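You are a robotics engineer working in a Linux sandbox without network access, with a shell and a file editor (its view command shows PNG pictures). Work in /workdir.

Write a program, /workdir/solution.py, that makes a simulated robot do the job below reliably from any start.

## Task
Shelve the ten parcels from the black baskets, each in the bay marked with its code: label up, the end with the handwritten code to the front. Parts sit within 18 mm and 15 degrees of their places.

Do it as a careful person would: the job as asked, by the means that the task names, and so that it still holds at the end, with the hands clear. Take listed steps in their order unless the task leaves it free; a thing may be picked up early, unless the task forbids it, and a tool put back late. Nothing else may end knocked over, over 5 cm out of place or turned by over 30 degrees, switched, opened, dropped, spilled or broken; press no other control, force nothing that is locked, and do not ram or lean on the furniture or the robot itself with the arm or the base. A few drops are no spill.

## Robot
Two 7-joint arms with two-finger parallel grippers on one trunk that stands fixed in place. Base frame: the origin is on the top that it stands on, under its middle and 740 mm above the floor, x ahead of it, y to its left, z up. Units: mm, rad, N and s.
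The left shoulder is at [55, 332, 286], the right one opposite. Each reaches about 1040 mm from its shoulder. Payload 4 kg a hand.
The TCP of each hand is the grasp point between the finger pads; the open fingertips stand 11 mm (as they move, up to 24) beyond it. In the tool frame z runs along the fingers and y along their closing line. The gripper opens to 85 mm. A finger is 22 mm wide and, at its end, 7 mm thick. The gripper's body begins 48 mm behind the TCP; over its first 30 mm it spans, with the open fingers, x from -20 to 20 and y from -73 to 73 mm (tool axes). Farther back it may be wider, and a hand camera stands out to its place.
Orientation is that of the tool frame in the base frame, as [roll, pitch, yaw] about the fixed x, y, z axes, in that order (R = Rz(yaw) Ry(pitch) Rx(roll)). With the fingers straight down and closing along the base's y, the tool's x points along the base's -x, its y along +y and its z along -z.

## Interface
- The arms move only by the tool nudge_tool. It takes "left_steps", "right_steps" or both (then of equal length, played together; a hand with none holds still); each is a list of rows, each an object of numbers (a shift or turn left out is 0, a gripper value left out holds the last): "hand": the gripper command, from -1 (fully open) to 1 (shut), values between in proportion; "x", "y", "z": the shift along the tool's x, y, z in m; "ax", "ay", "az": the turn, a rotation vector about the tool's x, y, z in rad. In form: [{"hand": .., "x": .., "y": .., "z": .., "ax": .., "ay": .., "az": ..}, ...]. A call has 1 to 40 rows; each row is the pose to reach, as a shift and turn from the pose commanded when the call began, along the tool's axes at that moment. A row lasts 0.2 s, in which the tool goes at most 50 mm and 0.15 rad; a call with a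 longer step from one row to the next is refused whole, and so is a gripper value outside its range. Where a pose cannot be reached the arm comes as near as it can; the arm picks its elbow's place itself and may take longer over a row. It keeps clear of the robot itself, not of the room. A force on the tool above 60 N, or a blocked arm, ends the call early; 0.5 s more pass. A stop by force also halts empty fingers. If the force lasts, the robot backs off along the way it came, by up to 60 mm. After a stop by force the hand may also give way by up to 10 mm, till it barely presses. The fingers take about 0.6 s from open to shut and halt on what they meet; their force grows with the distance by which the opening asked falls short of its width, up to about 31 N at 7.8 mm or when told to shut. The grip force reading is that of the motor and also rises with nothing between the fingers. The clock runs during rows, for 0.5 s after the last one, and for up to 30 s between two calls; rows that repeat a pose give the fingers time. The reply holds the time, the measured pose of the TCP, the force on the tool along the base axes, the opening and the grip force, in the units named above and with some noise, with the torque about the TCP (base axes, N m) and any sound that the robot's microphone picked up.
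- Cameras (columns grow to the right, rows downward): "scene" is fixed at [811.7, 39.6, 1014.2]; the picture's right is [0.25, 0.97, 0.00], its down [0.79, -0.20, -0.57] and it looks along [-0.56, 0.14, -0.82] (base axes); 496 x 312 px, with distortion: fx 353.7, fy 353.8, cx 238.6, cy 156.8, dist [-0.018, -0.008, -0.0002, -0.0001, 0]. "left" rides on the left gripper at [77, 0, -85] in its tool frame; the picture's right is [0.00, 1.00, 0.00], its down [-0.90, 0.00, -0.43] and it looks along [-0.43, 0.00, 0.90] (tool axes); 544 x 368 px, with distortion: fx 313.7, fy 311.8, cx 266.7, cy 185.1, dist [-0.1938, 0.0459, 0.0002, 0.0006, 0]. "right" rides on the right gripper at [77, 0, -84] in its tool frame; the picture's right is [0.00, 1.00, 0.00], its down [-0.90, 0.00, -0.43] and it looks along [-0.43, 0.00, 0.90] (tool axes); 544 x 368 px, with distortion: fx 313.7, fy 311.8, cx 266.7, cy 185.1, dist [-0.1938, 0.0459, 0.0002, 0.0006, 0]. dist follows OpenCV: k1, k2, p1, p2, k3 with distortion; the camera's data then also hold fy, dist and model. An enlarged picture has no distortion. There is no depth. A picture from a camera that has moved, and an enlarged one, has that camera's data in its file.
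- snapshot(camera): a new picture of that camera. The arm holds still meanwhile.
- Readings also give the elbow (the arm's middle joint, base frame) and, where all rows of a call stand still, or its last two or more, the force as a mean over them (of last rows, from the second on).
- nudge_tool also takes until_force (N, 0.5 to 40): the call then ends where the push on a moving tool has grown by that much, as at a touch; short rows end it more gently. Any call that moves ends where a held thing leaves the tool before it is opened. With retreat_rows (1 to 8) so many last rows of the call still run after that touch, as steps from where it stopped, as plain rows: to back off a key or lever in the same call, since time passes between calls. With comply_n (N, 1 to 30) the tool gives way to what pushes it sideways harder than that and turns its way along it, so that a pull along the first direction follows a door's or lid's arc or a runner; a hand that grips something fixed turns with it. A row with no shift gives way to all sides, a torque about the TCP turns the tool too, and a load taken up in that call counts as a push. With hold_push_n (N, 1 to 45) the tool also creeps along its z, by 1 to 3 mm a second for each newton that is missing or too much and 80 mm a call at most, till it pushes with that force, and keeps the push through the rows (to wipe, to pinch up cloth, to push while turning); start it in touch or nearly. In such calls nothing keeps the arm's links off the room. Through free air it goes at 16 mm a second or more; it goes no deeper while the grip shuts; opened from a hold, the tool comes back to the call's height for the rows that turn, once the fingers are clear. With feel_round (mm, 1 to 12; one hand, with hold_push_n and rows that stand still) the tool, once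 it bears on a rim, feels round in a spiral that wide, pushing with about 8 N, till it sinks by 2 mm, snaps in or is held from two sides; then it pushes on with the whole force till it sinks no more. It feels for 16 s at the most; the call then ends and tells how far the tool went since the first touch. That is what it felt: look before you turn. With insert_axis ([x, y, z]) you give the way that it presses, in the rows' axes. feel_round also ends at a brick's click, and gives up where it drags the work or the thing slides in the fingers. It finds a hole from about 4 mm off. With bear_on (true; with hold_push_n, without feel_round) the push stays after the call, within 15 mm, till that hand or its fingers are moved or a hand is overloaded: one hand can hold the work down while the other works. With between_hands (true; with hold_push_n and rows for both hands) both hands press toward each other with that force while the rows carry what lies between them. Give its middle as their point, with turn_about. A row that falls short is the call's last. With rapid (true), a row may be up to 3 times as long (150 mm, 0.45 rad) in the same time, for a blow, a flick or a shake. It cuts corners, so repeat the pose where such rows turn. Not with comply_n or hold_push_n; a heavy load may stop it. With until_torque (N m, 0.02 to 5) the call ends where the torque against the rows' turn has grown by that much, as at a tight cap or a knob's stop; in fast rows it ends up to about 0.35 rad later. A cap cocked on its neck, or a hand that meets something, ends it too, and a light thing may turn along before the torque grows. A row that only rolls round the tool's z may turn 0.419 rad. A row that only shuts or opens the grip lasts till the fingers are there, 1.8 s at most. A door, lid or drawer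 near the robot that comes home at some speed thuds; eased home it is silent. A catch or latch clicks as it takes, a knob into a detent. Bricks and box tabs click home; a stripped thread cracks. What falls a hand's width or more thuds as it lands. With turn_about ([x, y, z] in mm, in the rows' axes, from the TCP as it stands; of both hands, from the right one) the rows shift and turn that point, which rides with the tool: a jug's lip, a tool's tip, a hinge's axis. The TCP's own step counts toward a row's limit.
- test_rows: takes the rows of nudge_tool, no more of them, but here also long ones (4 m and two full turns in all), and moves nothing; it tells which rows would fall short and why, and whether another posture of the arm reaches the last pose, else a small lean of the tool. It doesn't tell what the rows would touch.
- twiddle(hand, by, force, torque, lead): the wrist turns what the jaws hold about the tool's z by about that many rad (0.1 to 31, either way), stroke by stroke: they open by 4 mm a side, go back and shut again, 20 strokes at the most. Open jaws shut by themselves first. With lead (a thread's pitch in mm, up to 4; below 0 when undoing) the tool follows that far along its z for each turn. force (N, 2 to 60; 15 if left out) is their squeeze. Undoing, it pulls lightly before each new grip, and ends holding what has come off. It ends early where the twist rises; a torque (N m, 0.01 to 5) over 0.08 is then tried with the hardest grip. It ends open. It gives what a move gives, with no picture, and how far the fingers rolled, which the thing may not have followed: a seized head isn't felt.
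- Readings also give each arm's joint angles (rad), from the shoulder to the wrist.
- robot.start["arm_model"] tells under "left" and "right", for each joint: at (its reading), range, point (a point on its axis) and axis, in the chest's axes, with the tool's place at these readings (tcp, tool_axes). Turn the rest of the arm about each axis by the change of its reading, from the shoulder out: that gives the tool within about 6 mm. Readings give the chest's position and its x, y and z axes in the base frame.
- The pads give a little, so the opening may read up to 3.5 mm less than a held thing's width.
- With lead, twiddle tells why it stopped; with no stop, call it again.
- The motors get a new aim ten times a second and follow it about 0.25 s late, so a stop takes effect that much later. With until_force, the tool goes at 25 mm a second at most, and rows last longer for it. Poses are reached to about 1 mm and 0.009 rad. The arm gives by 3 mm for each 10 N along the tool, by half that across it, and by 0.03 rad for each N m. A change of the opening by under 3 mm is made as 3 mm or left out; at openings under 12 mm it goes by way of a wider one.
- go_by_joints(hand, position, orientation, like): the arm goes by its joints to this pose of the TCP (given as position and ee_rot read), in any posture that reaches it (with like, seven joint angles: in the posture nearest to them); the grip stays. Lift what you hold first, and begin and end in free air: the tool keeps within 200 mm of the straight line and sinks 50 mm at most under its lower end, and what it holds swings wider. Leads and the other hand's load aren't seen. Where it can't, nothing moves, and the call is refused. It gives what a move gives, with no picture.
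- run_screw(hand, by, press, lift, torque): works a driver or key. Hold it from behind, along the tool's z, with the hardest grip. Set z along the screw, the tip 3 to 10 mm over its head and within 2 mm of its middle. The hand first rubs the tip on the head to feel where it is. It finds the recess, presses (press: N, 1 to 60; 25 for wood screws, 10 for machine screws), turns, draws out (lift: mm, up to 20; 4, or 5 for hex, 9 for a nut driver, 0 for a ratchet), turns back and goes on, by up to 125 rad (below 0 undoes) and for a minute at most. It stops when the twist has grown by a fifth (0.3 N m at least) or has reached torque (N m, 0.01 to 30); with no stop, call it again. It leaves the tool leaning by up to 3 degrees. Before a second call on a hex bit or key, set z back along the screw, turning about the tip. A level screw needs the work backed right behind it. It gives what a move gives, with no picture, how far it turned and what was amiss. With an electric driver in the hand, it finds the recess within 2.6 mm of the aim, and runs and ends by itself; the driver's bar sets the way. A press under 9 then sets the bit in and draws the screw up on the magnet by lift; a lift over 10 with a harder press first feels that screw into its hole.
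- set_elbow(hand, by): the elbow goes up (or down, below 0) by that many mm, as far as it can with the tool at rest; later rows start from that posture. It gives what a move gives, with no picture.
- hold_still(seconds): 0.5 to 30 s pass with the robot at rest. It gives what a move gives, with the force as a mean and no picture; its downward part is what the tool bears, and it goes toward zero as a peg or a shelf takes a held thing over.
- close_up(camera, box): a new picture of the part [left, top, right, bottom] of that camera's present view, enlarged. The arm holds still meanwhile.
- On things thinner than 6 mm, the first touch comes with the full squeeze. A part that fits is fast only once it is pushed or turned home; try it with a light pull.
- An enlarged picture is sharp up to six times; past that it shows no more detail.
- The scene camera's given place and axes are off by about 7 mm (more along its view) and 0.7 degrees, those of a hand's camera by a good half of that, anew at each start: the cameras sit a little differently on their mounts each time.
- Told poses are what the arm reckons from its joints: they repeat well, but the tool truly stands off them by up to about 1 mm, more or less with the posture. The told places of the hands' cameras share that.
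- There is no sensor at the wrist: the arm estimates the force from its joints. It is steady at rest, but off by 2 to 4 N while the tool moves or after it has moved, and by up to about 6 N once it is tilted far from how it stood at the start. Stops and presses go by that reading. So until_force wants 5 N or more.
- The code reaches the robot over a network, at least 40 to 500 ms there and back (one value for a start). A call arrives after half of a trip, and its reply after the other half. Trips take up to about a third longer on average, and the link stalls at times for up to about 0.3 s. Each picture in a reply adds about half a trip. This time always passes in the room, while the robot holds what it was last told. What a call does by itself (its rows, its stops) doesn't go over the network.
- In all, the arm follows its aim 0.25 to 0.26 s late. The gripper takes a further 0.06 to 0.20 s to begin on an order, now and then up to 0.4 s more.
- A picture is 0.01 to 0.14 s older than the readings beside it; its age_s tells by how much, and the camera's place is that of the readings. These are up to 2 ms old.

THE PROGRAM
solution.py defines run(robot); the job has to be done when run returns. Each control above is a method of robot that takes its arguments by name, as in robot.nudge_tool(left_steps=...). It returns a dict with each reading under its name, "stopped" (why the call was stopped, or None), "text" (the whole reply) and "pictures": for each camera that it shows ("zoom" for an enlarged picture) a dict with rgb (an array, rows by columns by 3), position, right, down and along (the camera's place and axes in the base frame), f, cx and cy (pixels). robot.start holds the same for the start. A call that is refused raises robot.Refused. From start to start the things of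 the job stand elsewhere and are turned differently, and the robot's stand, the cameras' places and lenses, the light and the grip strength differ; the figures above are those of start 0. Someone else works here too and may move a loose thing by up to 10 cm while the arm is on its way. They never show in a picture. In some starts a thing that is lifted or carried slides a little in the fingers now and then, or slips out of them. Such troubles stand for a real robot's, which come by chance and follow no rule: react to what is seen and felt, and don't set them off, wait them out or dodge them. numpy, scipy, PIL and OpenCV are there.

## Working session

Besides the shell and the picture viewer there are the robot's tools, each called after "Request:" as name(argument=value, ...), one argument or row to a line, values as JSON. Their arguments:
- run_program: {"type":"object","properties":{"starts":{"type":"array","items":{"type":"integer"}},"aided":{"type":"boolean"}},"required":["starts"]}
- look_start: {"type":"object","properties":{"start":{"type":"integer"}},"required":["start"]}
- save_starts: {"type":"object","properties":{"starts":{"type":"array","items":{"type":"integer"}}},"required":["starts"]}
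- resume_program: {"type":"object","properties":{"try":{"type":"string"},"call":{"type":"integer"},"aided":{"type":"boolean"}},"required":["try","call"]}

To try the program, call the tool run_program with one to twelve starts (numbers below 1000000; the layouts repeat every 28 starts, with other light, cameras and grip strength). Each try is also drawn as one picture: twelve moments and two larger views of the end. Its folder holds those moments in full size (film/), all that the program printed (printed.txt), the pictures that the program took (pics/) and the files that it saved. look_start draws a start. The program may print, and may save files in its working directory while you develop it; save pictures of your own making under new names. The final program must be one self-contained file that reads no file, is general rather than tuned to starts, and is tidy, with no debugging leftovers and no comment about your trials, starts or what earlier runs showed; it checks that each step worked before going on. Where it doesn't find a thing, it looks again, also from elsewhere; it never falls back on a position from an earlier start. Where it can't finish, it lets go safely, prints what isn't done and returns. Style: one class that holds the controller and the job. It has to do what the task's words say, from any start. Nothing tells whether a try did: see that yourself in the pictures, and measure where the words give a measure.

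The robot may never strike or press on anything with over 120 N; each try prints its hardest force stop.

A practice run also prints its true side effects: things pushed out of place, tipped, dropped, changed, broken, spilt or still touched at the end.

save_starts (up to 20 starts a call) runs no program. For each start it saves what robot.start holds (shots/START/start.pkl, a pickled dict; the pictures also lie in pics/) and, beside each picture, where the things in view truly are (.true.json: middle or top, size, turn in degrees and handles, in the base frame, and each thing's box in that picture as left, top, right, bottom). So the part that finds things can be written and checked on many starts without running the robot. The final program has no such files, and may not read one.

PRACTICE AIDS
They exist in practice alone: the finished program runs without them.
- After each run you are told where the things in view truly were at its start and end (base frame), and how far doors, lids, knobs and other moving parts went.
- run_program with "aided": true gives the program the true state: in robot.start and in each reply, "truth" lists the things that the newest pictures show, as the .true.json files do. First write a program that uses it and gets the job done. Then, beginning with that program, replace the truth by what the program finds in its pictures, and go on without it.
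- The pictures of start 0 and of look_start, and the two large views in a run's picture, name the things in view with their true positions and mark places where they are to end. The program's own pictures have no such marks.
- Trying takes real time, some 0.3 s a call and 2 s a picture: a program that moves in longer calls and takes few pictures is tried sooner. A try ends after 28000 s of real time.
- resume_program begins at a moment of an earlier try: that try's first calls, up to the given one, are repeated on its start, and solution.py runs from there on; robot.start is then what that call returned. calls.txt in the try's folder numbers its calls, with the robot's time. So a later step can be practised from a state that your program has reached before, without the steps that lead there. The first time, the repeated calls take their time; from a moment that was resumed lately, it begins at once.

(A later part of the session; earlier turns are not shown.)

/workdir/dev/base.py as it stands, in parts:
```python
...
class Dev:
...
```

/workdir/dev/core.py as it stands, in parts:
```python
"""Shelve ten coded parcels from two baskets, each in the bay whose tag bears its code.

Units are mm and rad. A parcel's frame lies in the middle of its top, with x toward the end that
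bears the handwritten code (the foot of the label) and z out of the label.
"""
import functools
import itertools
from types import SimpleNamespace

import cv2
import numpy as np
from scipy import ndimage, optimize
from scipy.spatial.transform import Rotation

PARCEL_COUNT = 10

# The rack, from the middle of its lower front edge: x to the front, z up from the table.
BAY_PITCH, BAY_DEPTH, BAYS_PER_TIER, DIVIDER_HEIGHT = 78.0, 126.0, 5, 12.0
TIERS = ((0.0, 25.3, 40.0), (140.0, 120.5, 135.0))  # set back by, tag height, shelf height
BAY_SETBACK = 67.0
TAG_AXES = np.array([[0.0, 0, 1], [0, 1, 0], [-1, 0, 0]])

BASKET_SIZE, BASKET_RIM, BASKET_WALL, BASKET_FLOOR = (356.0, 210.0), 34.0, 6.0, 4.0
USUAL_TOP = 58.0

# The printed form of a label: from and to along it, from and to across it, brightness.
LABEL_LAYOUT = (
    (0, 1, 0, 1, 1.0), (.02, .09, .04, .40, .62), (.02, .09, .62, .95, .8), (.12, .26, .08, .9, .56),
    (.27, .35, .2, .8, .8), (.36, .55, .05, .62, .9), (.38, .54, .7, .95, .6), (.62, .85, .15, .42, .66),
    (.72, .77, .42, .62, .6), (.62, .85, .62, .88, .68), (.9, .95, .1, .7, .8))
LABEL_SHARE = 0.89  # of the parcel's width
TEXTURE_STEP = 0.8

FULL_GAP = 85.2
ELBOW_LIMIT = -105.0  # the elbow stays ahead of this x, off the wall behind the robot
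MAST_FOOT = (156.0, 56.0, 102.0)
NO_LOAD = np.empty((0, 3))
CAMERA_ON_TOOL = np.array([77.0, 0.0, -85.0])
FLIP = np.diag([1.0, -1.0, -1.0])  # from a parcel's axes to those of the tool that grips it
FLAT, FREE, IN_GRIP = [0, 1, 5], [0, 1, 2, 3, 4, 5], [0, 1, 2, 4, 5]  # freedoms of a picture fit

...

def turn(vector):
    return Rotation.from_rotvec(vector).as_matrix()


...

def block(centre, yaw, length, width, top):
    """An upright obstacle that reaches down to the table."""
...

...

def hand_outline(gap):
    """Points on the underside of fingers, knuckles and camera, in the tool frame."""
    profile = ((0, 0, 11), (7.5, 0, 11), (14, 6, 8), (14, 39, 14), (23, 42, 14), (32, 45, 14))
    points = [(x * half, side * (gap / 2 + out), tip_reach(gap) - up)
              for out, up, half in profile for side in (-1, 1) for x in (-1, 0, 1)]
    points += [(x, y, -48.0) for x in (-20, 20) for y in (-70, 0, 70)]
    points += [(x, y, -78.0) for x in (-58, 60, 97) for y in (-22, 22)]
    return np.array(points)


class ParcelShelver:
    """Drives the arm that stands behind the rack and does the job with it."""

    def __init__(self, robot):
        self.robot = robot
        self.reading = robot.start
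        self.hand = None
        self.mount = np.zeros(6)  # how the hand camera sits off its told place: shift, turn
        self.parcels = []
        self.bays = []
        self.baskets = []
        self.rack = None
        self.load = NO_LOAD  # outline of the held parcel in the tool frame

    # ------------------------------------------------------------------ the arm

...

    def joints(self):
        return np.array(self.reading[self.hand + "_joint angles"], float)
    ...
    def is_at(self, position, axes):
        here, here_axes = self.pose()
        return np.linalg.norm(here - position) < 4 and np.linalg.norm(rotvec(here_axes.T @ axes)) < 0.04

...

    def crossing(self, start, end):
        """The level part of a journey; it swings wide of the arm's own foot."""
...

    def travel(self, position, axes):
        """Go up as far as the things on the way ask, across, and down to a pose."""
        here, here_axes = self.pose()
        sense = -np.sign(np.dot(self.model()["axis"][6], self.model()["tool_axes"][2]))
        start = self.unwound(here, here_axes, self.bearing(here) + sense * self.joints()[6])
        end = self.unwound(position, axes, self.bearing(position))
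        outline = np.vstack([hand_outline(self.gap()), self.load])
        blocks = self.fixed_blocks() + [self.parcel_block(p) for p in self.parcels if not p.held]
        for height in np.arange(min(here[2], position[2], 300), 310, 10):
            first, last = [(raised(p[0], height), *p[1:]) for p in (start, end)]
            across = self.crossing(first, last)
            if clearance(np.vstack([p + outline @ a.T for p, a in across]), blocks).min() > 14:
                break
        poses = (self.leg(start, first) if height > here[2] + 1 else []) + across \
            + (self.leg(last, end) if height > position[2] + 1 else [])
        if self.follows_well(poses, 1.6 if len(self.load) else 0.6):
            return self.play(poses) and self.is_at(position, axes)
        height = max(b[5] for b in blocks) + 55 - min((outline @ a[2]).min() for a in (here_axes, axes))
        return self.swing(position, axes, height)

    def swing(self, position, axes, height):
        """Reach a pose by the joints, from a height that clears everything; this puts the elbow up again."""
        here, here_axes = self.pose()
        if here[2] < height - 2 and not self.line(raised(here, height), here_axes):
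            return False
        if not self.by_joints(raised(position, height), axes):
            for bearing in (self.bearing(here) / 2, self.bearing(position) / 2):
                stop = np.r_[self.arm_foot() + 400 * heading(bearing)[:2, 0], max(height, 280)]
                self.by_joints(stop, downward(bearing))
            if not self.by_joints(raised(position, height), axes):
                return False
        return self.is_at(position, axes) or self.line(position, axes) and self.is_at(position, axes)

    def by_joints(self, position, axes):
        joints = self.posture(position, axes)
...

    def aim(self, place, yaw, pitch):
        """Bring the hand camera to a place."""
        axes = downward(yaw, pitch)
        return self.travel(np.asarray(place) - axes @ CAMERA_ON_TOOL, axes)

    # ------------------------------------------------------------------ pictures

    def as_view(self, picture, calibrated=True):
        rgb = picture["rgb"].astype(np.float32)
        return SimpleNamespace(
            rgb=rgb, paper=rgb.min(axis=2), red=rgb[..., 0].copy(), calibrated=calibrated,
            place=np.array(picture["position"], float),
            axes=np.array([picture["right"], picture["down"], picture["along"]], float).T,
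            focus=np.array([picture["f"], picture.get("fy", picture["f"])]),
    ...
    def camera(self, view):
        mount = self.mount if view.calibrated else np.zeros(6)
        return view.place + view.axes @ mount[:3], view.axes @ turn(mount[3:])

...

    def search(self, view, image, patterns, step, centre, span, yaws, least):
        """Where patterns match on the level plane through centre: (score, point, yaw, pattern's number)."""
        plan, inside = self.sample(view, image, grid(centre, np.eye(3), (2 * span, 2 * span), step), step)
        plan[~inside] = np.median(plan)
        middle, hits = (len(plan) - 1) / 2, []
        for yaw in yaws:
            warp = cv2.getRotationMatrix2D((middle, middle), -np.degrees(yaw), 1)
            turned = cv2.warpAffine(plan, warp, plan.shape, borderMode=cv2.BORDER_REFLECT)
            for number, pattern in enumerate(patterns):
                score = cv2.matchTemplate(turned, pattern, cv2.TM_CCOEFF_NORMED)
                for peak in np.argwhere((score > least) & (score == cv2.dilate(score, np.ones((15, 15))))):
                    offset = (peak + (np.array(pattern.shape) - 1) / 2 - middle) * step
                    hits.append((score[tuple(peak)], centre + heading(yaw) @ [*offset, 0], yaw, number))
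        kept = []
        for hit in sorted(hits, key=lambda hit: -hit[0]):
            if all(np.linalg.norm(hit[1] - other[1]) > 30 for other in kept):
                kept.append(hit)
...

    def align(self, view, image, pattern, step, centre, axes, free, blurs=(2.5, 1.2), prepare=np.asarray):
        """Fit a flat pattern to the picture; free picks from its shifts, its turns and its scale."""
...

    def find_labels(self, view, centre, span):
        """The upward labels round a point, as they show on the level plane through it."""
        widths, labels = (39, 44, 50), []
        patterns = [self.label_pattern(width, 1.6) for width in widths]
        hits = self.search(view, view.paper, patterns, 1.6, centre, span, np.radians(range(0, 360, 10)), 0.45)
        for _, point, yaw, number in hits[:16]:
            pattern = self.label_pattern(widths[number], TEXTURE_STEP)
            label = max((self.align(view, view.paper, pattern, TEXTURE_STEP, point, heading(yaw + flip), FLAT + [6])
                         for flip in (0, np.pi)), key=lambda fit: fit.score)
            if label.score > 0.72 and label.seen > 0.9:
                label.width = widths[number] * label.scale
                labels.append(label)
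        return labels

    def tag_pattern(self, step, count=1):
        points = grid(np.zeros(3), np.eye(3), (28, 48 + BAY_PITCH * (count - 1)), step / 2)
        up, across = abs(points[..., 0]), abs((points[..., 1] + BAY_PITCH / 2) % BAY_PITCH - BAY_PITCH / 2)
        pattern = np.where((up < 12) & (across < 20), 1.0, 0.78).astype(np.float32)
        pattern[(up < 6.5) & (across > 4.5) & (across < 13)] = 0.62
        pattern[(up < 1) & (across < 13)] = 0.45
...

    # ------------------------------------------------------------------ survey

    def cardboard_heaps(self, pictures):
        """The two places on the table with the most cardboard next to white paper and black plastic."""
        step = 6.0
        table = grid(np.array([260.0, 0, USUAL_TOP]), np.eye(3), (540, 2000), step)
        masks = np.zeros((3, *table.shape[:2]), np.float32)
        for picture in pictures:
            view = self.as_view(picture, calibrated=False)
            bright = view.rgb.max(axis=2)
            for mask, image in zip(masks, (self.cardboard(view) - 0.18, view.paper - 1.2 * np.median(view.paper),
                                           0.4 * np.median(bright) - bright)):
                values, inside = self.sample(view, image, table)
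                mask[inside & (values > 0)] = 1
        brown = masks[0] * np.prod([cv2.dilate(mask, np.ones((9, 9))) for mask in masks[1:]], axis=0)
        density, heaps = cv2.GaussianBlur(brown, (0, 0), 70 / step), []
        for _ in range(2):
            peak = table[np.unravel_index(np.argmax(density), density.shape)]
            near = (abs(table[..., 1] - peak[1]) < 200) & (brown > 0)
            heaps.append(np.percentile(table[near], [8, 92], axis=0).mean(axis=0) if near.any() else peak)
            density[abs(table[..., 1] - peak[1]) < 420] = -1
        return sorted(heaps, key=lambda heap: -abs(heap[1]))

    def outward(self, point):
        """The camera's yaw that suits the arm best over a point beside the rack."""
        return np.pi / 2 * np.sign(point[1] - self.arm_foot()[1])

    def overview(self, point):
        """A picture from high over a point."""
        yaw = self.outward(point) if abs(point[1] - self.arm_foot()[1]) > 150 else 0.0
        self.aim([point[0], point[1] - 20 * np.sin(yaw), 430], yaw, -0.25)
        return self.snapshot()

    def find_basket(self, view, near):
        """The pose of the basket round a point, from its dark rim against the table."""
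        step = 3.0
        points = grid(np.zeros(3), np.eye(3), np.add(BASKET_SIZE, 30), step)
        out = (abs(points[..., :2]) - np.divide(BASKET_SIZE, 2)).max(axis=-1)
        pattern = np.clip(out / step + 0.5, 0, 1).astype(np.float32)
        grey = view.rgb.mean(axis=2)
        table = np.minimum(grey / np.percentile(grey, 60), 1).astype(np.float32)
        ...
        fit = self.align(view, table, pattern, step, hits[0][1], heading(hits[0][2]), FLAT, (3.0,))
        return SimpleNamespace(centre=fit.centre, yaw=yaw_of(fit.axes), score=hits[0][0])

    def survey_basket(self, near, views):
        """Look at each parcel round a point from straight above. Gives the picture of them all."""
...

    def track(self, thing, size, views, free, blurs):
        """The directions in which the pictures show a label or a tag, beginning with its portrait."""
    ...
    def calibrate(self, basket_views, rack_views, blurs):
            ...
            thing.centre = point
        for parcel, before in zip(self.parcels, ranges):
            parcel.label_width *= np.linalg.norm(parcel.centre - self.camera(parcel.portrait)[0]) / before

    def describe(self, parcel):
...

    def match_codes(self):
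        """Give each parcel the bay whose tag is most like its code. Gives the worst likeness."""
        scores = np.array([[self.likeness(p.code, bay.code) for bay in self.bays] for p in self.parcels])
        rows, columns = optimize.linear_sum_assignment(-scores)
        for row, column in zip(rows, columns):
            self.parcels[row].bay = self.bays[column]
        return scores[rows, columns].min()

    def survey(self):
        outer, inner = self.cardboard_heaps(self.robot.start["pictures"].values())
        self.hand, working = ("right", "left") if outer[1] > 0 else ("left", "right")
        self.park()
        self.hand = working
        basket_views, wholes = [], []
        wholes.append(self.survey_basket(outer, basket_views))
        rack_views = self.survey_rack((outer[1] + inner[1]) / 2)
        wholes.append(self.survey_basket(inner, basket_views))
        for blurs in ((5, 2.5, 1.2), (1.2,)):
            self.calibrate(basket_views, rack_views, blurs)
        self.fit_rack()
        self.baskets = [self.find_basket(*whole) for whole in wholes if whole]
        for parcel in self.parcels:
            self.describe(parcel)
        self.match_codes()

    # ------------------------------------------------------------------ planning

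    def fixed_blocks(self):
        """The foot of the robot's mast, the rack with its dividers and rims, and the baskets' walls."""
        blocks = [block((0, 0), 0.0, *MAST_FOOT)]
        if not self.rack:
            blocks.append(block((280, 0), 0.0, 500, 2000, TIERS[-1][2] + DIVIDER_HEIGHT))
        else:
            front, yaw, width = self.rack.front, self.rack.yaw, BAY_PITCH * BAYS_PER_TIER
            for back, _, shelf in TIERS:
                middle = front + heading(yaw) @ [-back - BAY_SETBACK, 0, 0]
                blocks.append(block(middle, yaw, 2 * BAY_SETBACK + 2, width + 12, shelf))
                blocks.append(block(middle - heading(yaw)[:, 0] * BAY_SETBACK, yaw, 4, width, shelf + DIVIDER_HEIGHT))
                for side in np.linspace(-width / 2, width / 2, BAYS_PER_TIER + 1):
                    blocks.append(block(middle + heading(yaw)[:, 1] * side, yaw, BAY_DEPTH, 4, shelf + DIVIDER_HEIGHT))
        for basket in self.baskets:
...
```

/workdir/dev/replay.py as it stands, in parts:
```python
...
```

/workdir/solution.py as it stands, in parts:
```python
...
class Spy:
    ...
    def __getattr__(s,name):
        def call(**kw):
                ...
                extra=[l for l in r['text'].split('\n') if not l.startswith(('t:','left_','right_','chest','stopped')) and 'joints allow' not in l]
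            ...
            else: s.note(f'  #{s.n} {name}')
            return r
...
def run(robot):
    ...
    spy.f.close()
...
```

```bash
cd /workdir; python3 tmp/ev.py 014 200; head -75 runs/014_start4/trace.txt | grep -v 'snapshot\|close_up' | cut -c1-170 | tail -32;  head -75 runs/014_start6/trace.txt | grep -v 'snapshot\|close_up' | cut -c1-170 | head -18
```

```text
== 014_start1 min elbow x -88.9 swings 8 ['match_codes -> 0.97']
== 014_start2 min elbow x -62.9 swings 7 ['match_codes -> 0.97']
== 014_start3 min elbow x -79.0 swings 8 ['match_codes -> 0.98']
== 014_start4 min elbow x -85.0 swings 9 ['match_codes -> 0.98']
126   #87 t150 nudge n29 [376.9, -39.6, 146.6] q [0.7, 0.6, -0.2, 1.6, 0.1, 1.0, 2.1] ex 235.9 gap 40.8 0.2 F [-0.3, 0.8, 0.0] STOP stopped in row 6 (left hand): the held thing left the tool; the commande
128 seat P7-5[378.1, -52.2, 53.9]R[0.0, 0.0, 179.6] -> None
133 look_for P7-5[379.0, -51.4, 53.9]R[0.0, 0.0, 177.7] -> None
198   slid 7-4 [-1.3, 0.1, -8.6, 180.0, -0.5, 0.2] [-1.4, 0.2, -4.4, -180.0, -0.7, -0.4]
295   #198 t373 nudge n25 [384.7, -144.2, 164.9] q [0.7, 0.8, -0.4, 1.2, 0.3, 1.2, -1.3] ex 282.0 gap 44.4 0.0 F [-0.5, 1.0, -0.9] STOP stopped in row 5 (left hand): the held thing left the tool; the comm
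297 seat P4-3[384.2, -144.4, 68.6]R[0.0, 0.0, 8.7] -> None
304 look_for P4-3[383.4, -144.5, 68.6]R[0.0, 0.0, 10.8] -> None
== 014_start5 min elbow x -85.9 swings 9 ['match_codes -> 0.98']
== 014_start6 min elbow x -65.1 swings 13 ['match_codes -> 0.98']
82   slid 4-1 [-1.2, -0.5, -7.4, -180.0, -0.7, -0.5] [-1.4, -0.6, -0.7, -180.0, -0.6, -2.5]
103   #72 t144 nudge n27 [181.7, -6.8, 250.3] q [1.7, 0.2, 0.6, 1.9, -0.1, 1.1, -1.1] ex 54.0 gap 47.2 0.0 F [0.3, 0.4, 0.0] STOP stopped in row 12 (left hand): the held thing left the tool; the commanded
105 seat P7-3[130.2, -82.1, 48.9]R[0.0, 0.0, 0.6] -> None
112 look_for P7-3[150.0, -59.0, 48.9]R[0.0, 0.0, 10.2] -> None
123   slid 7-3 [-0.4, 0.4, -7.3, 180.0, -0.3, 0.3] [-0.4, 0.6, 8.5, 180.0, -0.6, 0.7]
176   #119 t241 nudge n24 [346.1, 608.2, 159.3] q [-0.8, 0.4, 0.0, 1.9, 0.0, 0.8, -0.5] ex 172.0 gap 50.0 0.1 F [0.1, 0.3, 0.8] STOP stopped in row 6 (left hand): the held thing left the tool; the command
178 seat P7-1[345.9, 625.4, 60.5]R[0.0, 0.0, 76.0] -> None
183 look_for P7-1[344.5, 621.8, 60.5]R[0.0, 0.0, 77.3] -> None
248   #165 t334 nudge n31 [293.7, 548.3, 215.2] q [-0.7, 0.1, 0.1, 2.0, -0.0, 1.0, -2.1] ex 101.0 gap 40.0 0.2 F [-0.2, 0.9, 0.6] STOP stopped in row 6 (left hand): the held thing left the tool; the comma
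250 seat P4-5[294.2, 548.0, 70.8]R[0.0, 0.0, 163.0] -> None
255 look_for P4-5[294.7, 544.6, 70.8]R[0.0, 0.0, 161.5] -> None
261 refresh P4-5[294.7, 544.6, 70.8]R[0.0, 0.0, 161.5] -> False
266 look_for P4-5[313.8, 624.9, 70.8]R[0.0, 0.0, 165.6] -> None
267 pick P4-5[313.8, 624.9, 70.8]R[0.0, 0.0, 165.6] -> None
368 look_for P4-3[214.7, 252.9, 197.7]R[0.0, 0.0, 9.3] -> None
== 014_start7 min elbow x -83.0 swings 8 ['match_codes -> 0.98']
73 refresh P4-2[292.5, 38.4, 55.6]R[0.0, 0.0, -89.8] -> False
79 look_for P4-2[315.2, 76.9, 55.6]R[0.0, 0.0, -88.8] -> None
80 pick P4-2[315.2, 76.9, 55.6]R[0.0, 0.0, -88.8] -> None
== 014_start8 min elbow x -85.1 swings 13 ['match_codes -> 0.98']
140   #97 t158 nudge n28 [405.4, -34.7, 146.9] q [0.7, 0.6, -0.1, 1.6, 0.1, 1.0, 2.3] ex 244.9 gap 41.2 0.1 F [2.0, -1.1, -2.2] STOP stopped in row 5 (left hand): the held thing left the tool; the command
142 seat P7-5[406.3, -40.5, 53.6]R[0.0, 0.0, 176.3] -> None
147 look_for P7-5[407.4, -41.2, 53.6]R[0.0, 0.0, 174.3] -> None
278 refresh P4-4[104.3, 640.6, 49.8]R[0.0, 0.0, -174.0] -> False
283 look_for P4-4[128.2, 579.3, 49.8]R[0.0, 0.0, -173.1] -> None
284 pick P4-4[128.2, 579.3, 49.8]R[0.0, 0.0, -173.1] -> None
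  #22 t43 nudge n5 [489.6, 348.0, 233.9] q [-0.0, 0.9, 0.0, 0.9, 0.0, 2.0, 0.0] ex 386.0 gap 85.2 0.1 F [0.4, 0.3, -0.2] 
  #26 t47 go_by n0 [488.8, 147.4, 234.4] q [0.2, 1.0, -0.3, 0.8, -0.0, 2.0, -0.5] ex 404.9 gap 85.2 0.0 F [0.5, 1.1, 0.1] 
swing -> True
  #30 t53 go_by n0 [298.8, -31.1, 328.2] q [0.8, 0.2, -0.1, 1.6, -0.2, 1.1, 0.8] ex 109.0 gap 85.2 0.1 F [-0.5, 0.3, -1.3] 
swing -> True
  #32 t57 nudge n8 [131.4, -103.1, 191.6] q [1.3, 0.3, -0.1, 1.9, 0.0, 0.7, 0.2] ex 104.2 gap 85.2 0.1 F [1.7, 0.9, -0.2] 
  #35 t60 nudge n4 [147.6, -13.6, 191.8] q [1.1, 0.1, -0.2, 2.1, -0.1, 0.7, 0.3] ex 91.1 gap 85.2 0.0 F [-1.6, 0.1, -0.6] 
  #38 t63 nudge n8 [377.1, 7.2, 190.5] q [0.7, 0.4, -0.0, 1.8, -0.2, 0.8, 1.0] ex 187.1 gap 85.2 0.0 F [-1.3, 1.2, -0.6] 
  #41 t66 nudge n4 [383.5, -89.7, 191.0] q [0.8, 0.5, -0.0, 1.6, -0.1, 0.9, 0.8] ex 210.1 gap 85.2 0.0 F [-0.4, 1.4, 0.2] 
  #44 t70 nudge n15 [202.7, -112.4, 190.7] q [1.8, 0.5, 0.5, 1.7, -0.1, 1.0, -1.2] ex 27.9 gap 85.2 0.0 F [0.3, 1.7, 0.6] 
find_basket view -> {centre=[216.2, 636.8, 34.0] yaw=0.08 score=0.57}
find_basket view -> {centre=[265.5, -109.0, 34.0] yaw=0.09 score=0.57}
    P4-4[97.3, 675.6, 47.6]R[0.0, 0.0, -177.0] [90.0, 46.9, 43.6]
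    P7-4[105.9, 582.5, 68.4]R[0.0, 0.0, 8.6] [93.6, 52.9, 64.4]
    P7-1[334.3, 688.4, 62.5]R[0.0, 0.0, 17.5] [90.5, 54.5, 58.5]
    P4-5[335.8, 601.2, 71.3]R[0.0, 0.0, -172.5] [98.4, 44.8, 67.3]
    P4-2[215.8, 636.3, 57.3]R[0.0, 0.0, -84.4] [109.7, 49.0, 53.3]
    P4-1[138.0, -160.5, 60.2]R[0.0, 0.0, 96.5] [87.0, 47.7, 56.2]
    P7-3[148.8, -73.2, 49.7]R[0.0, 0.0, 0.9] [107.3, 51.9, 45.7]
    P7-5[378.6, -52.3, 53.9]R[0.0, 0.0, 179.5] [94.3, 45.6, 49.9]
    P4-3[383.1, -144.6, 68.7]R[0.0, 0.0, 8.8] [107.3, 49.5, 64.7]
    {front=[421.6, 250.2, 0.0] yaw=0.00} [-2.9, -0.1, 6.1, 0.2, 0.1, -0.1]
match_codes -> 0.98
plan -> (P4-1[138.0, -160.5, 60.2]R[0.0, 0.0, 96.5] {at=[0.0, 0.0, -4.1] gap=67.68 cost=0.55})
  #47 t75 nudge n2 [203.0, -112.2, 215.0] q [1.8, 0.5, 0.6, 1.7, -0.0, 1.0, -1.3] ex 30.1 gap 85.2 0.0 F [-0.6, -0.6, -0.8] 
  #48 t81 go_by n0 [138.6, -160.7, 215.0] q [1.8, 0.6, 0.7, 1.5, -0.4, 1.2, -2.8] ex 12.0 gap 85.2 0.0 F [-0.8, 1.3, -0.2] 
  #49 t82 nudge n5 [137.3, -160.6, 102.1] q [1.8, 0.7, 0.6, 1.6, -0.5, 0.9, -2.7] ex 11.9 gap 85.2 0.0 F [-0.4, 0.5, 0.1] 
swing -> True
  #50 t84 nudge n1 [137.3, -160.8, 102.6] q [1.8, 0.7, 0.6, 1.6, -0.5, 0.9, -2.7] ex 11.9 gap 67.2 0.0 F [0.1, 1.2, -0.3] 
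refresh P4-1[138.2, -159.8, 60.6]R[0.0, 0.0, 96.4] -> True
  #52 t85 nudge n2 [138.1, -159.4, 102.4] q [1.8, 0.7, 0.6, 1.6, -0.5, 0.9, -2.7] ex 11.9 gap 67.2 0.1 F [-0.3, 0.6, 0.1] 
  #53 t88 nudge n11 [138.2, -160.1, 56.1] q [1.7, 0.8, 0.5, 1.7, -0.5, 0.8, -2.7] ex 16.0 gap 67.2 0.0 F [-0.7, 0.9, 0.6] 
cardboard_heaps -> ([254.0, 573.0, 58.0] [284.0, -123.0, 58.0])
  #1 t6 go_by n0 [219.8, -660.0, 380.1] q [-1.1, 0.1, 0.1, 1.5, -0.0, 1.5, 0.6] ex 81.0 gap 85.2 0.1 F [2.2, -0.1, -0.9] 
swing -> True
  #2 t10 nudge n17 [254.1, 499.2, 328.3] q [0.1, -0.3, 0.4, 2.0, 0.3, 1.3, -1.3] ex -42.9 gap 85.2 0.2 F [-0.7, 0.6, 0.2] 
  #4 t17 go_by n0 [92.3, 576.2, 215.4] q [-1.4, -0.2, 0.0, 2.4, 0.1, 0.8, -0.2] ex 40.2 gap 85.2 0.0 F [-1.5, 0.4, 0.4] 
  #5 t18 nudge n2 [92.5, 575.5, 190.9] q [-1.4, -0.1, 0.0, 2.4, 0.1, 0.6, -0.2] ex 45.0 gap 85.2 0.1 F [-0.8, 0.0, 2.4] 
swing -> True
  #8 t21 nudge n2 [92.5, 575.3, 216.0] q [-1.3, -0.2, 0.0, 2.4, 0.1, 0.8, -0.2] ex 39.0 gap 85.2 0.0 F [0.1, 0.0, 1.3] 
  #9 t25 go_by n0 [295.2, 484.4, 215.4] q [-0.7, 0.0, -0.3, 2.2, 0.2, 0.9, -1.3] ex 58.8 gap 85.2 0.1 F [0.7, 0.3, 0.9] 
  #10 t26 nudge n2 [295.0, 484.7, 191.2] q [-0.6, 0.1, -0.3, 2.3, 0.3, 0.8, -1.4] ex 73.9 gap 85.2 0.0 F [0.1, 1.0, 0.0] 
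swing -> True
  #13 t29 nudge n4 [346.7, 564.6, 190.9] q [-0.7, 0.2, -0.2, 2.0, 0.3, 0.8, -1.3] ex 129.1 gap 85.2 0.1 F [-1.8, 2.3, 2.7] 
  #16 t35 nudge n15 [140.8, 625.8, 192.7] q [-2.3, 0.2, -0.9, 2.1, -0.0, 0.8, 1.4] ex -5.1 gap 85.2 0.0 F [-0.3, 0.1, -0.4] 
  #19 t37 nudge n2 [141.1, 626.1, 217.6] q [-2.3, 0.2, -0.9, 2.1, -0.1, 0.9, 1.5] ex 9.0 gap 85.2 0.0 F [0.4, -0.1, 0.8] 
  #20 t45 go_by n0 [475.6, 225.1, 331.7] q [0.2, 0.6, -0.0, 1.1, -0.1, 1.9, -0.2] ex 289.0 gap 85.2 0.0 F [0.7, 2.0, 0.5] 
swing -> True
find_tag_rows view -> (0.37 [416.1, 252.2, 0.0] 0.00)
  #22 t52 nudge n6 [482.4, 352.6, 234.5] q [-0.0, 0.9, 0.0, 1.0, 0.0, 2.0, 0.0] ex 380.0 gap 85.2 0.1 F [0.2, 2.2, 1.9] 
```

```bash
cd /workdir && sed -n '350,392p' runs/014_start6/trace.txt | cut -c1-250; cat > tmp/s4.py <<'E'
import sys,pickle,json;sys.path.insert(0,'dev')
from core import *
from replay import *
ims=[]
for run,i,c in (('014_start4',31,(284,-100)),('014_start6',3,(254,573))):
    R=Replay(run);j=ParcelShelver(R);v=j.as_view(list(R.calls[i-1][2]['pictures'].values())[0]);ims.append(v.rgb)
    c=np.array([*c,58.]);pats=[j.label_pattern(w,1.6) for w in (39,44,50)]
    hits=j.search(v,v.paper,pats,1.6,c,260,np.radians(range(0,360,10)),.4)
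    for s,p,y,n in hits[:9]:
        pat=j.label_pattern((39,44,50)[n],.8)
        print(round(float(s),2),p.round(),n,[(round(f.score,2),round(f.scale,2),round(f.seen,2)) for f in (j.align(v,v.paper,pat,.8,p,heading(y+fl),FLAT+[6]) for fl in (0,np.pi))])
cv2.imwrite('tmp/m.png',cv2.resize(np.hstack(ims),None,fx=1.4,fy=1.4)[...,::-1].astype(np.uint8))
E
python3 tmp/s4.py
```

```text
  #230 snapshot
refresh P4-3[364.8, -154.9, 66.7]R[0.0, 0.0, 8.3] -> True
  #231 t478 nudge n2 [365.5, -154.9, 108.5] q [0.9, 0.8, -0.1, 1.3, 0.1, 1.0, -1.2] ex 241.9 gap 69.6 0.1 F [-1.1, 1.2, 1.6] 
  #232 t482 nudge n12 [365.0, -154.9, 58.1] q [1.0, 0.9, -0.1, 1.3, 0.1, 0.9, -1.2] ex 251.0 gap 69.6 0.2 F [-0.1, 1.4, 1.0] 
  #233 t483 nudge n1 [365.0, -155.1, 59.1] q [1.0, 0.9, -0.1, 1.3, 0.1, 0.9, -1.2] ex 251.0 gap 49.6 19.4 F [-0.1, 1.8, 1.6] 
  #234 snapshot
seat P4-3[364.8, -154.9, 66.7]R[0.0, 0.0, 8.3] -> ([-1.3, -0.4, -6.3] R[-180.0, -0.6, -0.2])
pick P4-3[364.8, -154.9, 66.7]R[0.0, 0.0, 8.3] -> (([-1.3, -0.4, -6.3] R[-180.0, -0.6, -0.2]) [0.0, 0.0, -8.5])
  #235 t490 nudge n25 [214.7, 249.8, 218.2] q [0.6, -0.2, 0.1, 2.4, 0.0, 1.0, -0.5] ex -15.9 gap 49.6 19.4 F [-0.6, 1.8, -1.1] 
  #236 snapshot
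seat P4-3[364.8, -154.9, 66.7]R[0.0, 0.0, 8.3] -> ([-1.6, -0.4, -6.9] R[-180.0, -0.8, -0.3])
  #237 t493 nudge n1 [214.8, 249.7, 218.5] q [0.6, -0.2, 0.1, 2.4, 0.0, 1.0, -0.5] ex -15.9 gap 84.8 0.1 F [-0.4, 1.7, 0.6] 
  #238 t494 nudge n3 [214.0, 248.8, 271.4] q [0.6, -0.3, 0.1, 2.2, 0.0, 1.2, -0.5] ex -39.9 gap 84.8 0.0 F [0.7, -0.6, 1.4] 
  #239 t498 go_by n0 [161.6, 249.8, 328.9] q [1.3, -0.6, 0.0, 2.2, 0.2, 1.5, -1.3] ex -6.0 gap 84.8 0.1 F [-0.7, 0.6, 1.2] 
swing -> True
  #240 snapshot
recognise view -> ()
recognise view -> (P4-5[216.5, 403.8, 202.5]R[0.0, 0.0, 0.2])
recognise view -> (P4-5[216.5, 403.8, 202.5]R[0.0, 0.0, 0.2] P4-2[215.4, 171.3, 187.0]R[0.0, 0.0, -0.6] P4-1[218.0, 94.0, 190.7]R[0.0, 0.0, 2.6] P4-3[214.7, 252.9, 197.7]R[0.0, 0.0, 9.3])
look_for P4-3[214.7, 252.9, 197.7]R[0.0, 0.0, 9.3] -> None
put P4-3[214.7, 252.9, 197.7]R[0.0, 0.0, 9.3] -> None
plan -> (P4-3[214.7, 252.9, 197.7]R[0.0, 0.0, 9.3] {at=[0.0, 0.0, -8.5] gap=69.91 cost=0.30})
  #241 t503 nudge n5 [214.1, 253.2, 239.6] q [1.3, -0.3, 0.6, 2.3, 0.2, 1.1, -1.0] ex 24.0 gap 84.8 0.0 F [0.0, 1.3, 2.7] 
  #242 t505 nudge n1 [214.1, 253.2, 239.7] q [1.3, -0.3, 0.6, 2.3, 0.2, 1.1, -1.0] ex 24.0 gap 70.0 0.0 F [0.2, 1.3, 2.3] 
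  #243 snapshot
refresh P4-3[215.1, 253.1, 197.7]R[0.0, 0.0, 9.4] -> True
  #244 t507 nudge n2 [215.9, 253.0, 239.6] q [1.3, -0.3, 0.6, 2.3, 0.2, 1.1, -1.0] ex 24.0 gap 70.0 0.1 F [0.2, 0.7, 2.5] 
  #245 t510 nudge n12 [214.3, 252.6, 188.9] q [1.3, -0.2, 0.7, 2.4, 0.2, 0.9, -0.9] ex 39.1 gap 70.0 0.0 F [-1.0, 0.4, -0.5] 
  #246 t512 nudge n1 [214.4, 252.6, 189.2] q [1.3, -0.2, 0.7, 2.4, 0.2, 0.9, -0.9] ex 39.1 gap 49.6 17.3 F [-1.2, 0.6, 0.3] 
  #247 snapshot
seat P4-3[215.1, 253.1, 197.7]R[0.0, 0.0, 9.4] -> ([0.0, -0.3, -7.2] R[-180.0, -0.5, -0.1])
pick P4-3[215.1, 253.1, 197.7]R[0.0, 0.0, 9.4] -> (([0.0, -0.3, -7.2] R[-180.0, -0.5, -0.1]) [0.0, 0.0, -8.5])
  #248 t515 nudge n5 [215.8, 249.3, 220.7] q [1.3, -0.3, 0.6, 2.4, 0.2, 1.0, -0.8] ex 32.9 gap 49.6 16.9 F [-1.5, 0.1, -2.6] 
  #249 snapshot
seat P4-3[215.1, 253.1, 197.7]R[0.0, 0.0, 9.4] -> ([0.2, -0.3, -7.5] R[-180.0, -0.6, -0.2])
  #250 t517 nudge n2 [215.5, 249.8, 210.9] q [1.3, -0.3, 0.7, 2.4, 0.2, 1.0, -0.8] ex 37.9 gap 49.6 17.6 F [0.6, 1.6, -1.9] 
  #251 t519 nudge n5 [215.2, 249.5, 193.7] q [1.3, -0.3, 0.7, 2.4, 0.2, 0.9, -0.8] ex 42.9 gap 49.6 17.6 F [0.7, 0.9, -1.1] 
  #252 t521 nudge n5 [215.8, 249.0, 189.1] q [1.3, -0.2, 0.7, 2.4, 0.2, 0.9, -0.8] ex 43.9 gap 49.6 17.4 F [0.6, 0.5, 0.2] STOP stopped in row 5 (left hand): the force on the tool changed by as much as was asked; the commanded pose now lies on the ro
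  #253 t522 nudge n1 [215.8, 249.0, 189.1] q [1.3, -0.2, 0.7, 2.4, 0.2, 0.9, -0.8] ex 43.9 gap 58.0 0.1 F [0.6, 0.3, -0.2] 
  #254 t523 nudge n3 [215.3, 248.8, 251.5] q [1.3, -0.4, 0.6, 2.3, 0.2, 1.2, -0.9] ex 27.0 gap 58.0 0.0 F [0.1, 0.5, 0.5] 
  #255 snapshot
refresh P4-3[216.9, 249.4, 197.5]R[0.0, 0.0, 0.2] -> True
in_bay P4-3[216.9, 249.4, 197.5]R[0.0, 0.0, 0.2] -> True
0.8 [ 261. -113.   58.] 2 [(0.9, np.float64(1.03), 1.0), (0.61, np.float64(1.03), 1.0)]
0.75 [ 132. -162.   58.] 1 [(0.87, np.float64(0.99), 1.0), (0.53, np.float64(0.98), 1.0)]
0.68 [378. -51.  58.] 1 [(0.88, np.float64(0.93), 1.0), (0.57, np.float64(0.93), 1.0)]
0.65 [ 384. -148.   58.] 1 [(0.89, np.float64(1.05), 1.0), (0.61, np.float64(1.05), 1.0)]
0.63 [147. -72.  58.] 1 [(0.9, np.float64(1.05), 1.0), (0.59, np.float64(1.05), 1.0)]
0.55 [389.  88.  58.] 1 [(0.18, np.float64(0.92), 1.0), (0.49, np.float64(0.97), 1.0)]
0.51 [253. 126.  58.] 1 [(0.37, np.float64(1.08), 1.0), (0.38, np.float64(1.04), 1.0)]
0.46 [314.  75.  58.] 1 [(0.06, np.float64(0.81), 1.0), (0.08, np.float64(0.65), 1.0)]
0.46 [208.  30.  58.] 0 [(0.25, np.float64(0.71), 1.0), (0.22, np.float64(0.69), 1.0)]
0.82 [199. 626.  58.] 1 [(0.87, np.float64(1.01), 1.0), (0.57, np.float64(1.02), 1.0)]
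0.76 [ 93. 635.  58.] 2 [(0.87, np.float64(0.98), 1.0), (0.6, np.float64(0.98), 1.0)]
0.75 [295. 544.  58.] 1 [(0.88, np.float64(0.96), 1.0), (0.58, np.float64(0.97), 1.0)]
0.68 [348. 622.  58.] 2 [(0.87, np.float64(1.0), 1.0), (0.57, np.float64(1.0), 1.0)]
0.52 [347. 406.  58.] 0 [(0.26, np.float64(0.69), 1.0), (0.22, np.float64(0.71), 1.0)]
0.52 [278. 650.  58.] 0 [(0.3, np.float64(0.67), 1.0), (0.31, np.float64(0.82), 1.0)]
0.51 [360. 342.  58.] 1 [(0.26, np.float64(0.62), 1.0), (0.18, np.float64(0.53), 1.0)]
0.49 [147. 363.  58.] 0 [(0.32, np.float64(0.94), 1.0), (0.4, np.float64(0.96), 1.0)]
0.48 [260. 380.  58.] 1 [(0.36, np.float64(1.01), 1.0), (0.51, np.float64(0.99), 1.0)]
```

View /workdir/tmp/m.png

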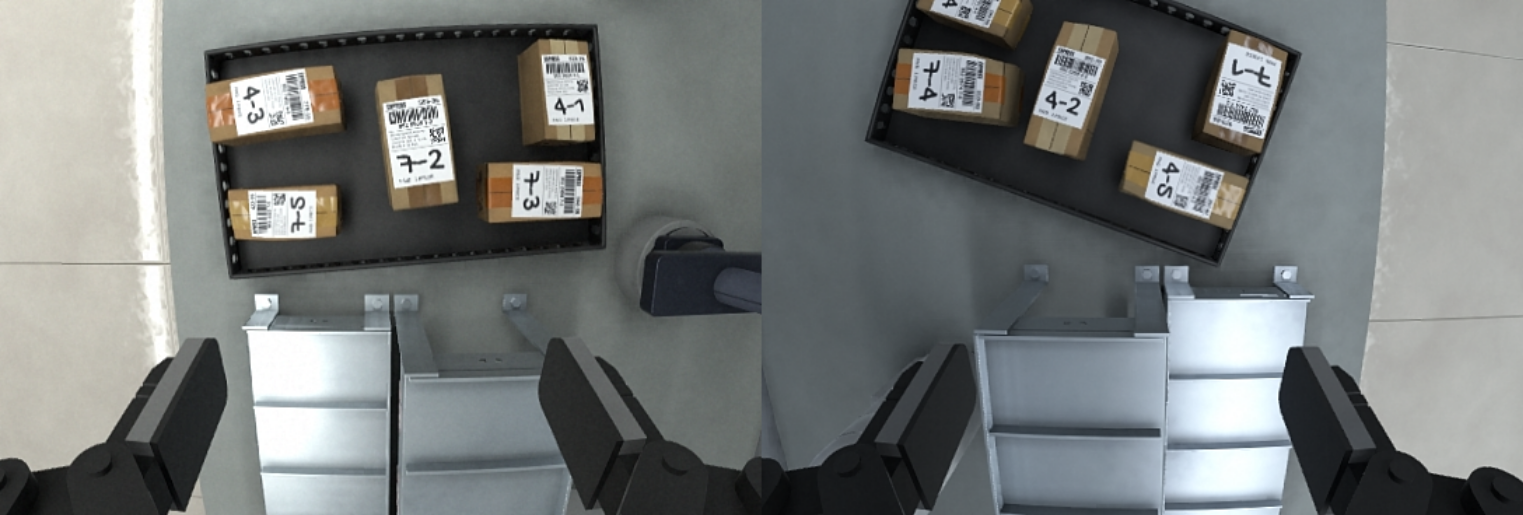

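```bash
cd /workdir && cat > tmp/s5.py <<'E'
import sys,pickle,json;sys.path.insert(0,'dev')
from core import *
from replay import *
R=Replay('014_start6');print(R.calls[233][2]['text'][:200]);print(R.calls[234][2]['text']);print(np.round([list(r.values()) for r in R.calls[234][1]['left_steps']][-4:],3))
print(R.calls[232][2]['left_ee_rot'])
R=Replay('014_start4');j=ParcelShelver(R);v=j.as_view(list(R.calls[45][2]['pictures'].values())[0])
c=np.array([261,-113,58.]);pats=[j.label_pattern(w,1.6) for w in (39,44,50)]
print([(s,p.round()) for s,p,y,n in j.search(v,v.paper,pats,1.6,c,70,np.radians(range(0,360,10)),.3)])
print([(l.centre,l.width,l.score) for l in j.find_labels(v,c,70)])
cv2.imwrite('tmp/m.png',v.rgb[...,::-1].astype(np.uint8))
E
python3 tmp/s5.py
```

```text
taken
t: 490.3
left_position: [214.7, 249.8, 218.2]
left_ee_rot: [3.133, -0.002, 0.007]
left_ft_force: [-0.6, 1.8, -1.1]
left_wrist_torque: [-0.39, -0.05, 0.05]
left_finger_gap: 49.6
left_finger_force: 19.4
left_joint angles: [0.562, -0.225, 0.08, 2.361, 0.014, 1.0, -0.497]
left_elbow: [-15.9, 383.9, 696.0]
right_position: [220.1, -659.9, 379.9]
right_ee_rot: [-3.14, -0.004, -0.561]
right_ft_force: [1.8, 0.2, -0.5]
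right_wrist_torque: [0.18, 0.39, -0.09]
right_finger_gap: 85.2
right_finger_force: 0.1
right_joint angles: [-1.054, 0.122, 0.084, 1.492, -0.014, 1.525, 0.578]
right_elbow: [81.0, -378.0, 702.9]
left joints allow a turn about the tool's z of: [4.712, -4.538]
chest position: [0.1, 0.1, 285.8]
chest axes: [[1.0, 0.0, 0.0], [0.0, 1.0, 0.0], [0.0, 0.0, 1.0]]
[[-0.09  -0.421 -0.209 -0.001  0.002  0.141]
 [-0.09  -0.421 -0.197 -0.001  0.002  0.141]
 [-0.089 -0.421 -0.173 -0.001  0.002  0.141]
 [-0.089 -0.421 -0.162 -0.001  0.002  0.141]]
[-3.14, 0.002, 0.143]
[(np.float32(0.5717232), array([264., -95.,  58.])), (np.float32(0.5081501), array([ 277., -123.,   58.]))]
[]
```

View /workdir/tmp/m.png

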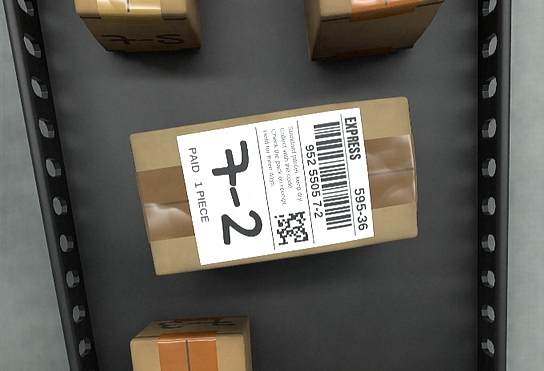

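```bash
cd /workdir && cp dev/core.py dev/core_v1.py && python3 - <<'E'
s=open('dev/core.py').read()
def between(a,b): 
    i=s.index(a);return s[i:s.index(b,i)]
pictures=between("    # ------------------------------------------------------------------ pictures","    def search(")
align=between("    def align(","    def find_labels(")
tags=between("    def tag_pattern(","    # ------------------------------------------------------------------ survey")
basket=between("    def find_basket(","    def survey_basket(")
head='''"""Shelve ten coded parcels from two baskets, each in the bay whose tag bears its code.

Units are mm and rad. A pose is a pair of a position and axes (as columns). A parcel's frame lies in
the middle of its label, with x toward the end that bears the handwritten code (the foot of the
label) and z out of the label. A grip is the tool's pose in that frame.
"""
import functools
import itertools
from types import SimpleNamespace

import cv2
import numpy as np
from scipy import ndimage, optimize
from scipy.spatial.transform import Rotation

PARCEL_COUNT, MOST_TRIES = 10, 12  # tries for each parcel

# The rack, from the middle of its lower front edge: x to the front, z up from the table.
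BAY_PITCH, BAY_DEPTH, BAY_SETBACK, BAYS_PER_TIER, DIVIDER_HEIGHT = 78.0, 126.0, 67.0, 5, 12.0
TIERS = ((0.0, 25.3, 40.0), (140.0, 120.5, 135.0))  # set back by, tag height, shelf height
TAG_AXES = np.array([[0.0, 0, 1], [0, 1, 0], [-1, 0, 0]])

BASKET_SIZE, BASKET_RIM, BASKET_WALL, BASKET_FLOOR = (356.0, 210.0), 34.0, 6.0, 4.0
USUAL_TOP = 58.0  # of a parcel in a basket

# The printed form of a label: from and to along it, from and to across it, brightness.
LABEL_LAYOUT = (
    (0, 1, 0, 1, 1.0), (.02, .09, .04, .40, .62), (.02, .09, .62, .95, .8), (.12, .26, .08, .9, .56),
    (.27, .35, .2, .8, .8), (.36, .55, .05, .62, .9), (.38, .54, .7, .95, .6), (.62, .85, .15, .42, .66),
    (.72, .77, .42, .62, .6), (.62, .85, .62, .88, .68), (.9, .95, .1, .7, .8))
LABEL_SHARE = 0.89  # of the parcel's width
TEXTURE_STEP = 0.8
FLAT, FREE, IN_GRIP = [0, 1, 5], [0, 1, 2, 3, 4, 5], [0, 1, 2, 4, 5]  # freedoms of a picture fit

FULL_GAP = 85.2
CAMERA_ON_TOOL = np.array([77.0, 0.0, -85.0])
ELBOW_LIMIT = -105.0  # the elbow stays ahead of this x, off the wall behind the robot
SLIDE = 15.0  # room under a carried parcel in case it slides down
NO_LOAD = np.empty((0, 3))
UP = np.array([0.0, 0.0, 1.0])
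FLIP = np.diag([1.0, -1.0, -1.0])  # the usual grip's axes: fingers down, camera over the parcel's front


'''
helpers=between("def turn(vector):","def hand_outline(")
helpers=helpers.replace('''def block(centre''','''def cast(eye, points, height):
    """Where points show on a level plane, seen from eye."""
    return eye + (points - eye) * (eye[2] - height) / np.maximum(eye[2] - points[..., 2:], 1.0)


def levelled(axes):
    """The axes of a box, turned so that it rests on its lowest face."""
    top = axes[:, np.argmax(abs(axes[2]))]
    return turn(np.cross(top * np.sign(top[2]), UP) / np.sinc(np.arccos(min(abs(top[2]), 1)) / np.pi)) @ axes


def turns_to_go(top):
    """How many quarter turns in the hand bring the label up when this side of a parcel is on top."""
    return 0 if top[2] > 0.5 else 1 if abs(top[0]) > 0.5 else 2


def tool_pose(pose, grip):
    return pose[0] + pose[1] @ grip.at, pose[1] @ grip.axes


def block(centre''')
helpers+='''def hand_outline(gap):
    """Points round fingers, knuckles, camera and wrist, in the tool frame."""
    profile = ((0, 0, 11), (3.7, 0, 11), (7.5, 0, 11), (14, 6, 8), (14, 39, 14), (23, 42, 14), (32, 45, 14))
    points = [(x * half, side * (gap / 2 + out), tip_reach(gap) - up)
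              for out, up, half in profile for side in (-1, 1) for x in (-1, 0, 1)]
    points += [(x, y, -48) for x in (-20, 20) for y in (-70, 0, 70)]
    points += [(x, y, z) for x, z in ((-58, -78), (60, -78), (97, -78), (97, -118)) for y in (-22, 22)]
    points += [(x, y, z) for x, y in ((48, 0), (-48, 0), (0, 48), (0, -48)) for z in (-130, -190, -250, -310)]
    return np.array(points, float)


'''
cls='''class ParcelShelver:
    """Drives the arm that stands behind the rack and does the job with it."""

    def __init__(self, robot):
        self.robot = robot
        self.reading = robot.start
        self.hand = None
        self.mount = np.zeros(6)  # how the hand camera sits off its told place: shift, turn
        self.rack = None
        self.bays = []
        self.baskets = []
        self.parcels = []
        self.load = NO_LOAD  # outline of the held parcel in the tool frame

'''
arm=between("    # ------------------------------------------------------------------ the arm","    def travel(")
arm=arm.replace("np.linalg.norm(here - position) < 4 and","np.linalg.norm(here - position) < 7 and")
arm=arm.replace('''    def joints(self):''','''    def holds(self):
        return self.reading[self.hand + "_finger_force"] > 5

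    def joints(self):''')
arm=arm.replace('''    def crossing(''','''    def gently(self, position, axes):
        """Go slowly to a pose and stop at a touch. A stop counts only if it comes again."""
        loaded = self.holds()
        return any(self.line(position, axes, 5.0, until_force=8) for _ in range(2) if self.holds() == loaded)

    def crossing(''')
arm+='''    def travel(self, position, axes):
        """Go up as far as the things on the way ask, across, and down to a pose."""
        here, here_axes = self.pose()
        sense = -np.sign(np.dot(self.model()["axis"][6], self.model()["tool_axes"][2]))
        start = self.unwound(here, here_axes, self.bearing(here) + sense * self.joints()[6])
        end = self.unwound(position, axes, self.bearing(position))
        outline, blocks = np.vstack([hand_outline(self.gap()), self.load]), self.low_blocks()
        ceiling = max(b[5] for b in blocks) + 55 - min((outline @ a[2]).min() for a in (here_axes, axes))
        for height in np.arange(min(here[2], position[2], ceiling), ceiling + 10, 10):
            first, last = [(raised(p[0], height), *p[1:]) for p in (start, end)]
            across = self.crossing(first, last)
            if clearance(np.vstack([p + outline @ a.T for p, a in across]), blocks).min() > 14:
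                break
        poses = (self.leg(start, first) if height > here[2] + 1 else []) + across
        poses += self.leg(last, end) if height > position[2] + 1 else []
        if self.follows_well(poses, 1.6 if len(self.load) else 0.6):
            return self.play(poses) and self.is_at(position, axes)
        return self.swing(position, axes, ceiling)

    def swing(self, position, axes, height):
        """Reach a pose by the joints, from a height that clears everything; this puts the elbow up again."""
        here, here_axes = self.pose()
        if here[2] < height - 2 and not self.line(raised(here, height), here_axes):
            return False
        if not self.by_joints(raised(position, height), axes):
            for bearing in (self.bearing(here) / 2, self.bearing(position) / 2):
                if not self.reading["stopped"]:
                    self.by_joints(np.r_[self.arm_foot() + 400 * heading(bearing)[:2, 0], height], downward(bearing))
            if self.reading["stopped"] or not self.by_joints(raised(position, height), axes):
                return False
        return (height < position[2] + 2 or self.line(position, axes)) and self.is_at(position, axes)

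'''+between("    def by_joints(","    def aim(")+'''    def aim(self, place, yaw, pitch):
        """Bring the hand camera to a place, or as near to it as the arm and the things round about allow."""
        axes, outward = downward(yaw, pitch), heading(self.bearing(place))[:, 0]
        blocks = self.low_blocks() + self.tall_blocks()
        detours = itertools.product((0, 50, -50, 100, -100, 150), (0, 40, 80, 120))
        for out, up in sorted(detours, key=np.linalg.norm):
            position = place + out * outward + up * UP - axes @ CAMERA_ON_TOOL
            if clearance(position + hand_outline(self.gap()) @ axes.T, blocks).min() > 20 \\
                    and self.posture(position, axes) is not None:
                return self.travel(position, axes)
        return False

'''
search='''    def search(self, view, image, patterns, step, centre, span, yaws, least):
        """Where patterns match on the level plane through centre, best first: (score, point, yaw, pattern)."""
        plan, inside = self.sample(view, image, grid(centre, np.eye(3), (2 * span, 2 * span), step), step)
        plan[~inside] = np.median(plan)
        middle, hits = (len(plan) - 1) / 2, []
        for yaw in yaws:
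            warp = cv2.getRotationMatrix2D((middle, middle), -np.degrees(yaw), 1)
            turned = cv2.warpAffine(plan, warp, plan.shape, borderMode=cv2.BORDER_REFLECT)
            for number, pattern in enumerate(patterns):
                score = cv2.matchTemplate(turned, pattern, cv2.TM_CCOEFF_NORMED)
                for peak in np.argwhere((score > least) & (score == cv2.dilate(score, np.ones((15, 15))))):
                    offset = (peak + (np.array(pattern.shape) - 1) / 2 - middle) * step
                    hits.append((score[tuple(peak)], centre + heading(yaw) @ [*offset, 0], yaw, number))
        return sorted(hits, key=lambda hit: -hit[0])

'''
labels='''    def find_labels(self, view, centre, span):
        """The upward labels round a point, as they show on the level plane through it."""
        widths, labels, tried = (37, 41, 45, 50, 55), [], []
        patterns = [cv2.GaussianBlur(self.label_pattern(width, 1.6), (0, 0), 0.8) for width in widths]
        hits = self.search(view, view.paper, patterns, 1.6, centre, span, np.radians(range(0, 360, 10)), 0.45)
        for _, point, yaw, number in hits:
            if len(tried) < 24 and all(np.linalg.norm(point - other) > 10 for other in tried) \\
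                    and all(np.linalg.norm(point - label.centre) > 38 for label in labels):
                tried.append(point)
                pattern = self.label_pattern(widths[number], TEXTURE_STEP)
                fits = [self.align(view, view.paper, pattern, TEXTURE_STEP, point, heading(yaw + flip), FLAT + [6])
                        for flip in (0, np.pi)]
                label = max(fits, key=lambda fit: fit.score)
                if label.score > 0.72 and label.seen > 0.9:
                    label.width = widths[number] * label.scale
                    labels.append(label)
        return labels

'''
survey='''    # ------------------------------------------------------------------ survey

    def middle_of_work(self, pictures):
        """The y half way along the cardboard that shows next to white paper and black plastic."""
        table = grid(np.array([260.0, 0, USUAL_TOP]), np.eye(3), (540, 2000), 6.0)
        masks = np.zeros((3, *table.shape[:2]), np.uint8)
        for picture in pictures:
            view = self.as_view(picture)
            bright = view.rgb.max(axis=2)
            for mask, image in zip(masks, (self.cardboard(view) - 0.18, view.paper - 1.2 * np.median(view.paper),
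                                           0.4 * np.median(bright) - bright)):
                values, inside = self.sample(view, image, table)
                mask[inside & (values > 0)] = 1
        parcels = masks[0] & cv2.dilate(masks[1], np.ones((9, 9))) & cv2.dilate(masks[2], np.ones((9, 9))) > 0
        return np.percentile(table[parcels][:, 1], [5, 95]).mean() if parcels.any() else 0.0

    def read_tags(self):
        """Look closely at the rack from the front. Gives the pictures, or None if a tag doesn't show."""
        front, axes, views, close = self.rack.front, heading(self.rack.yaw), [], []
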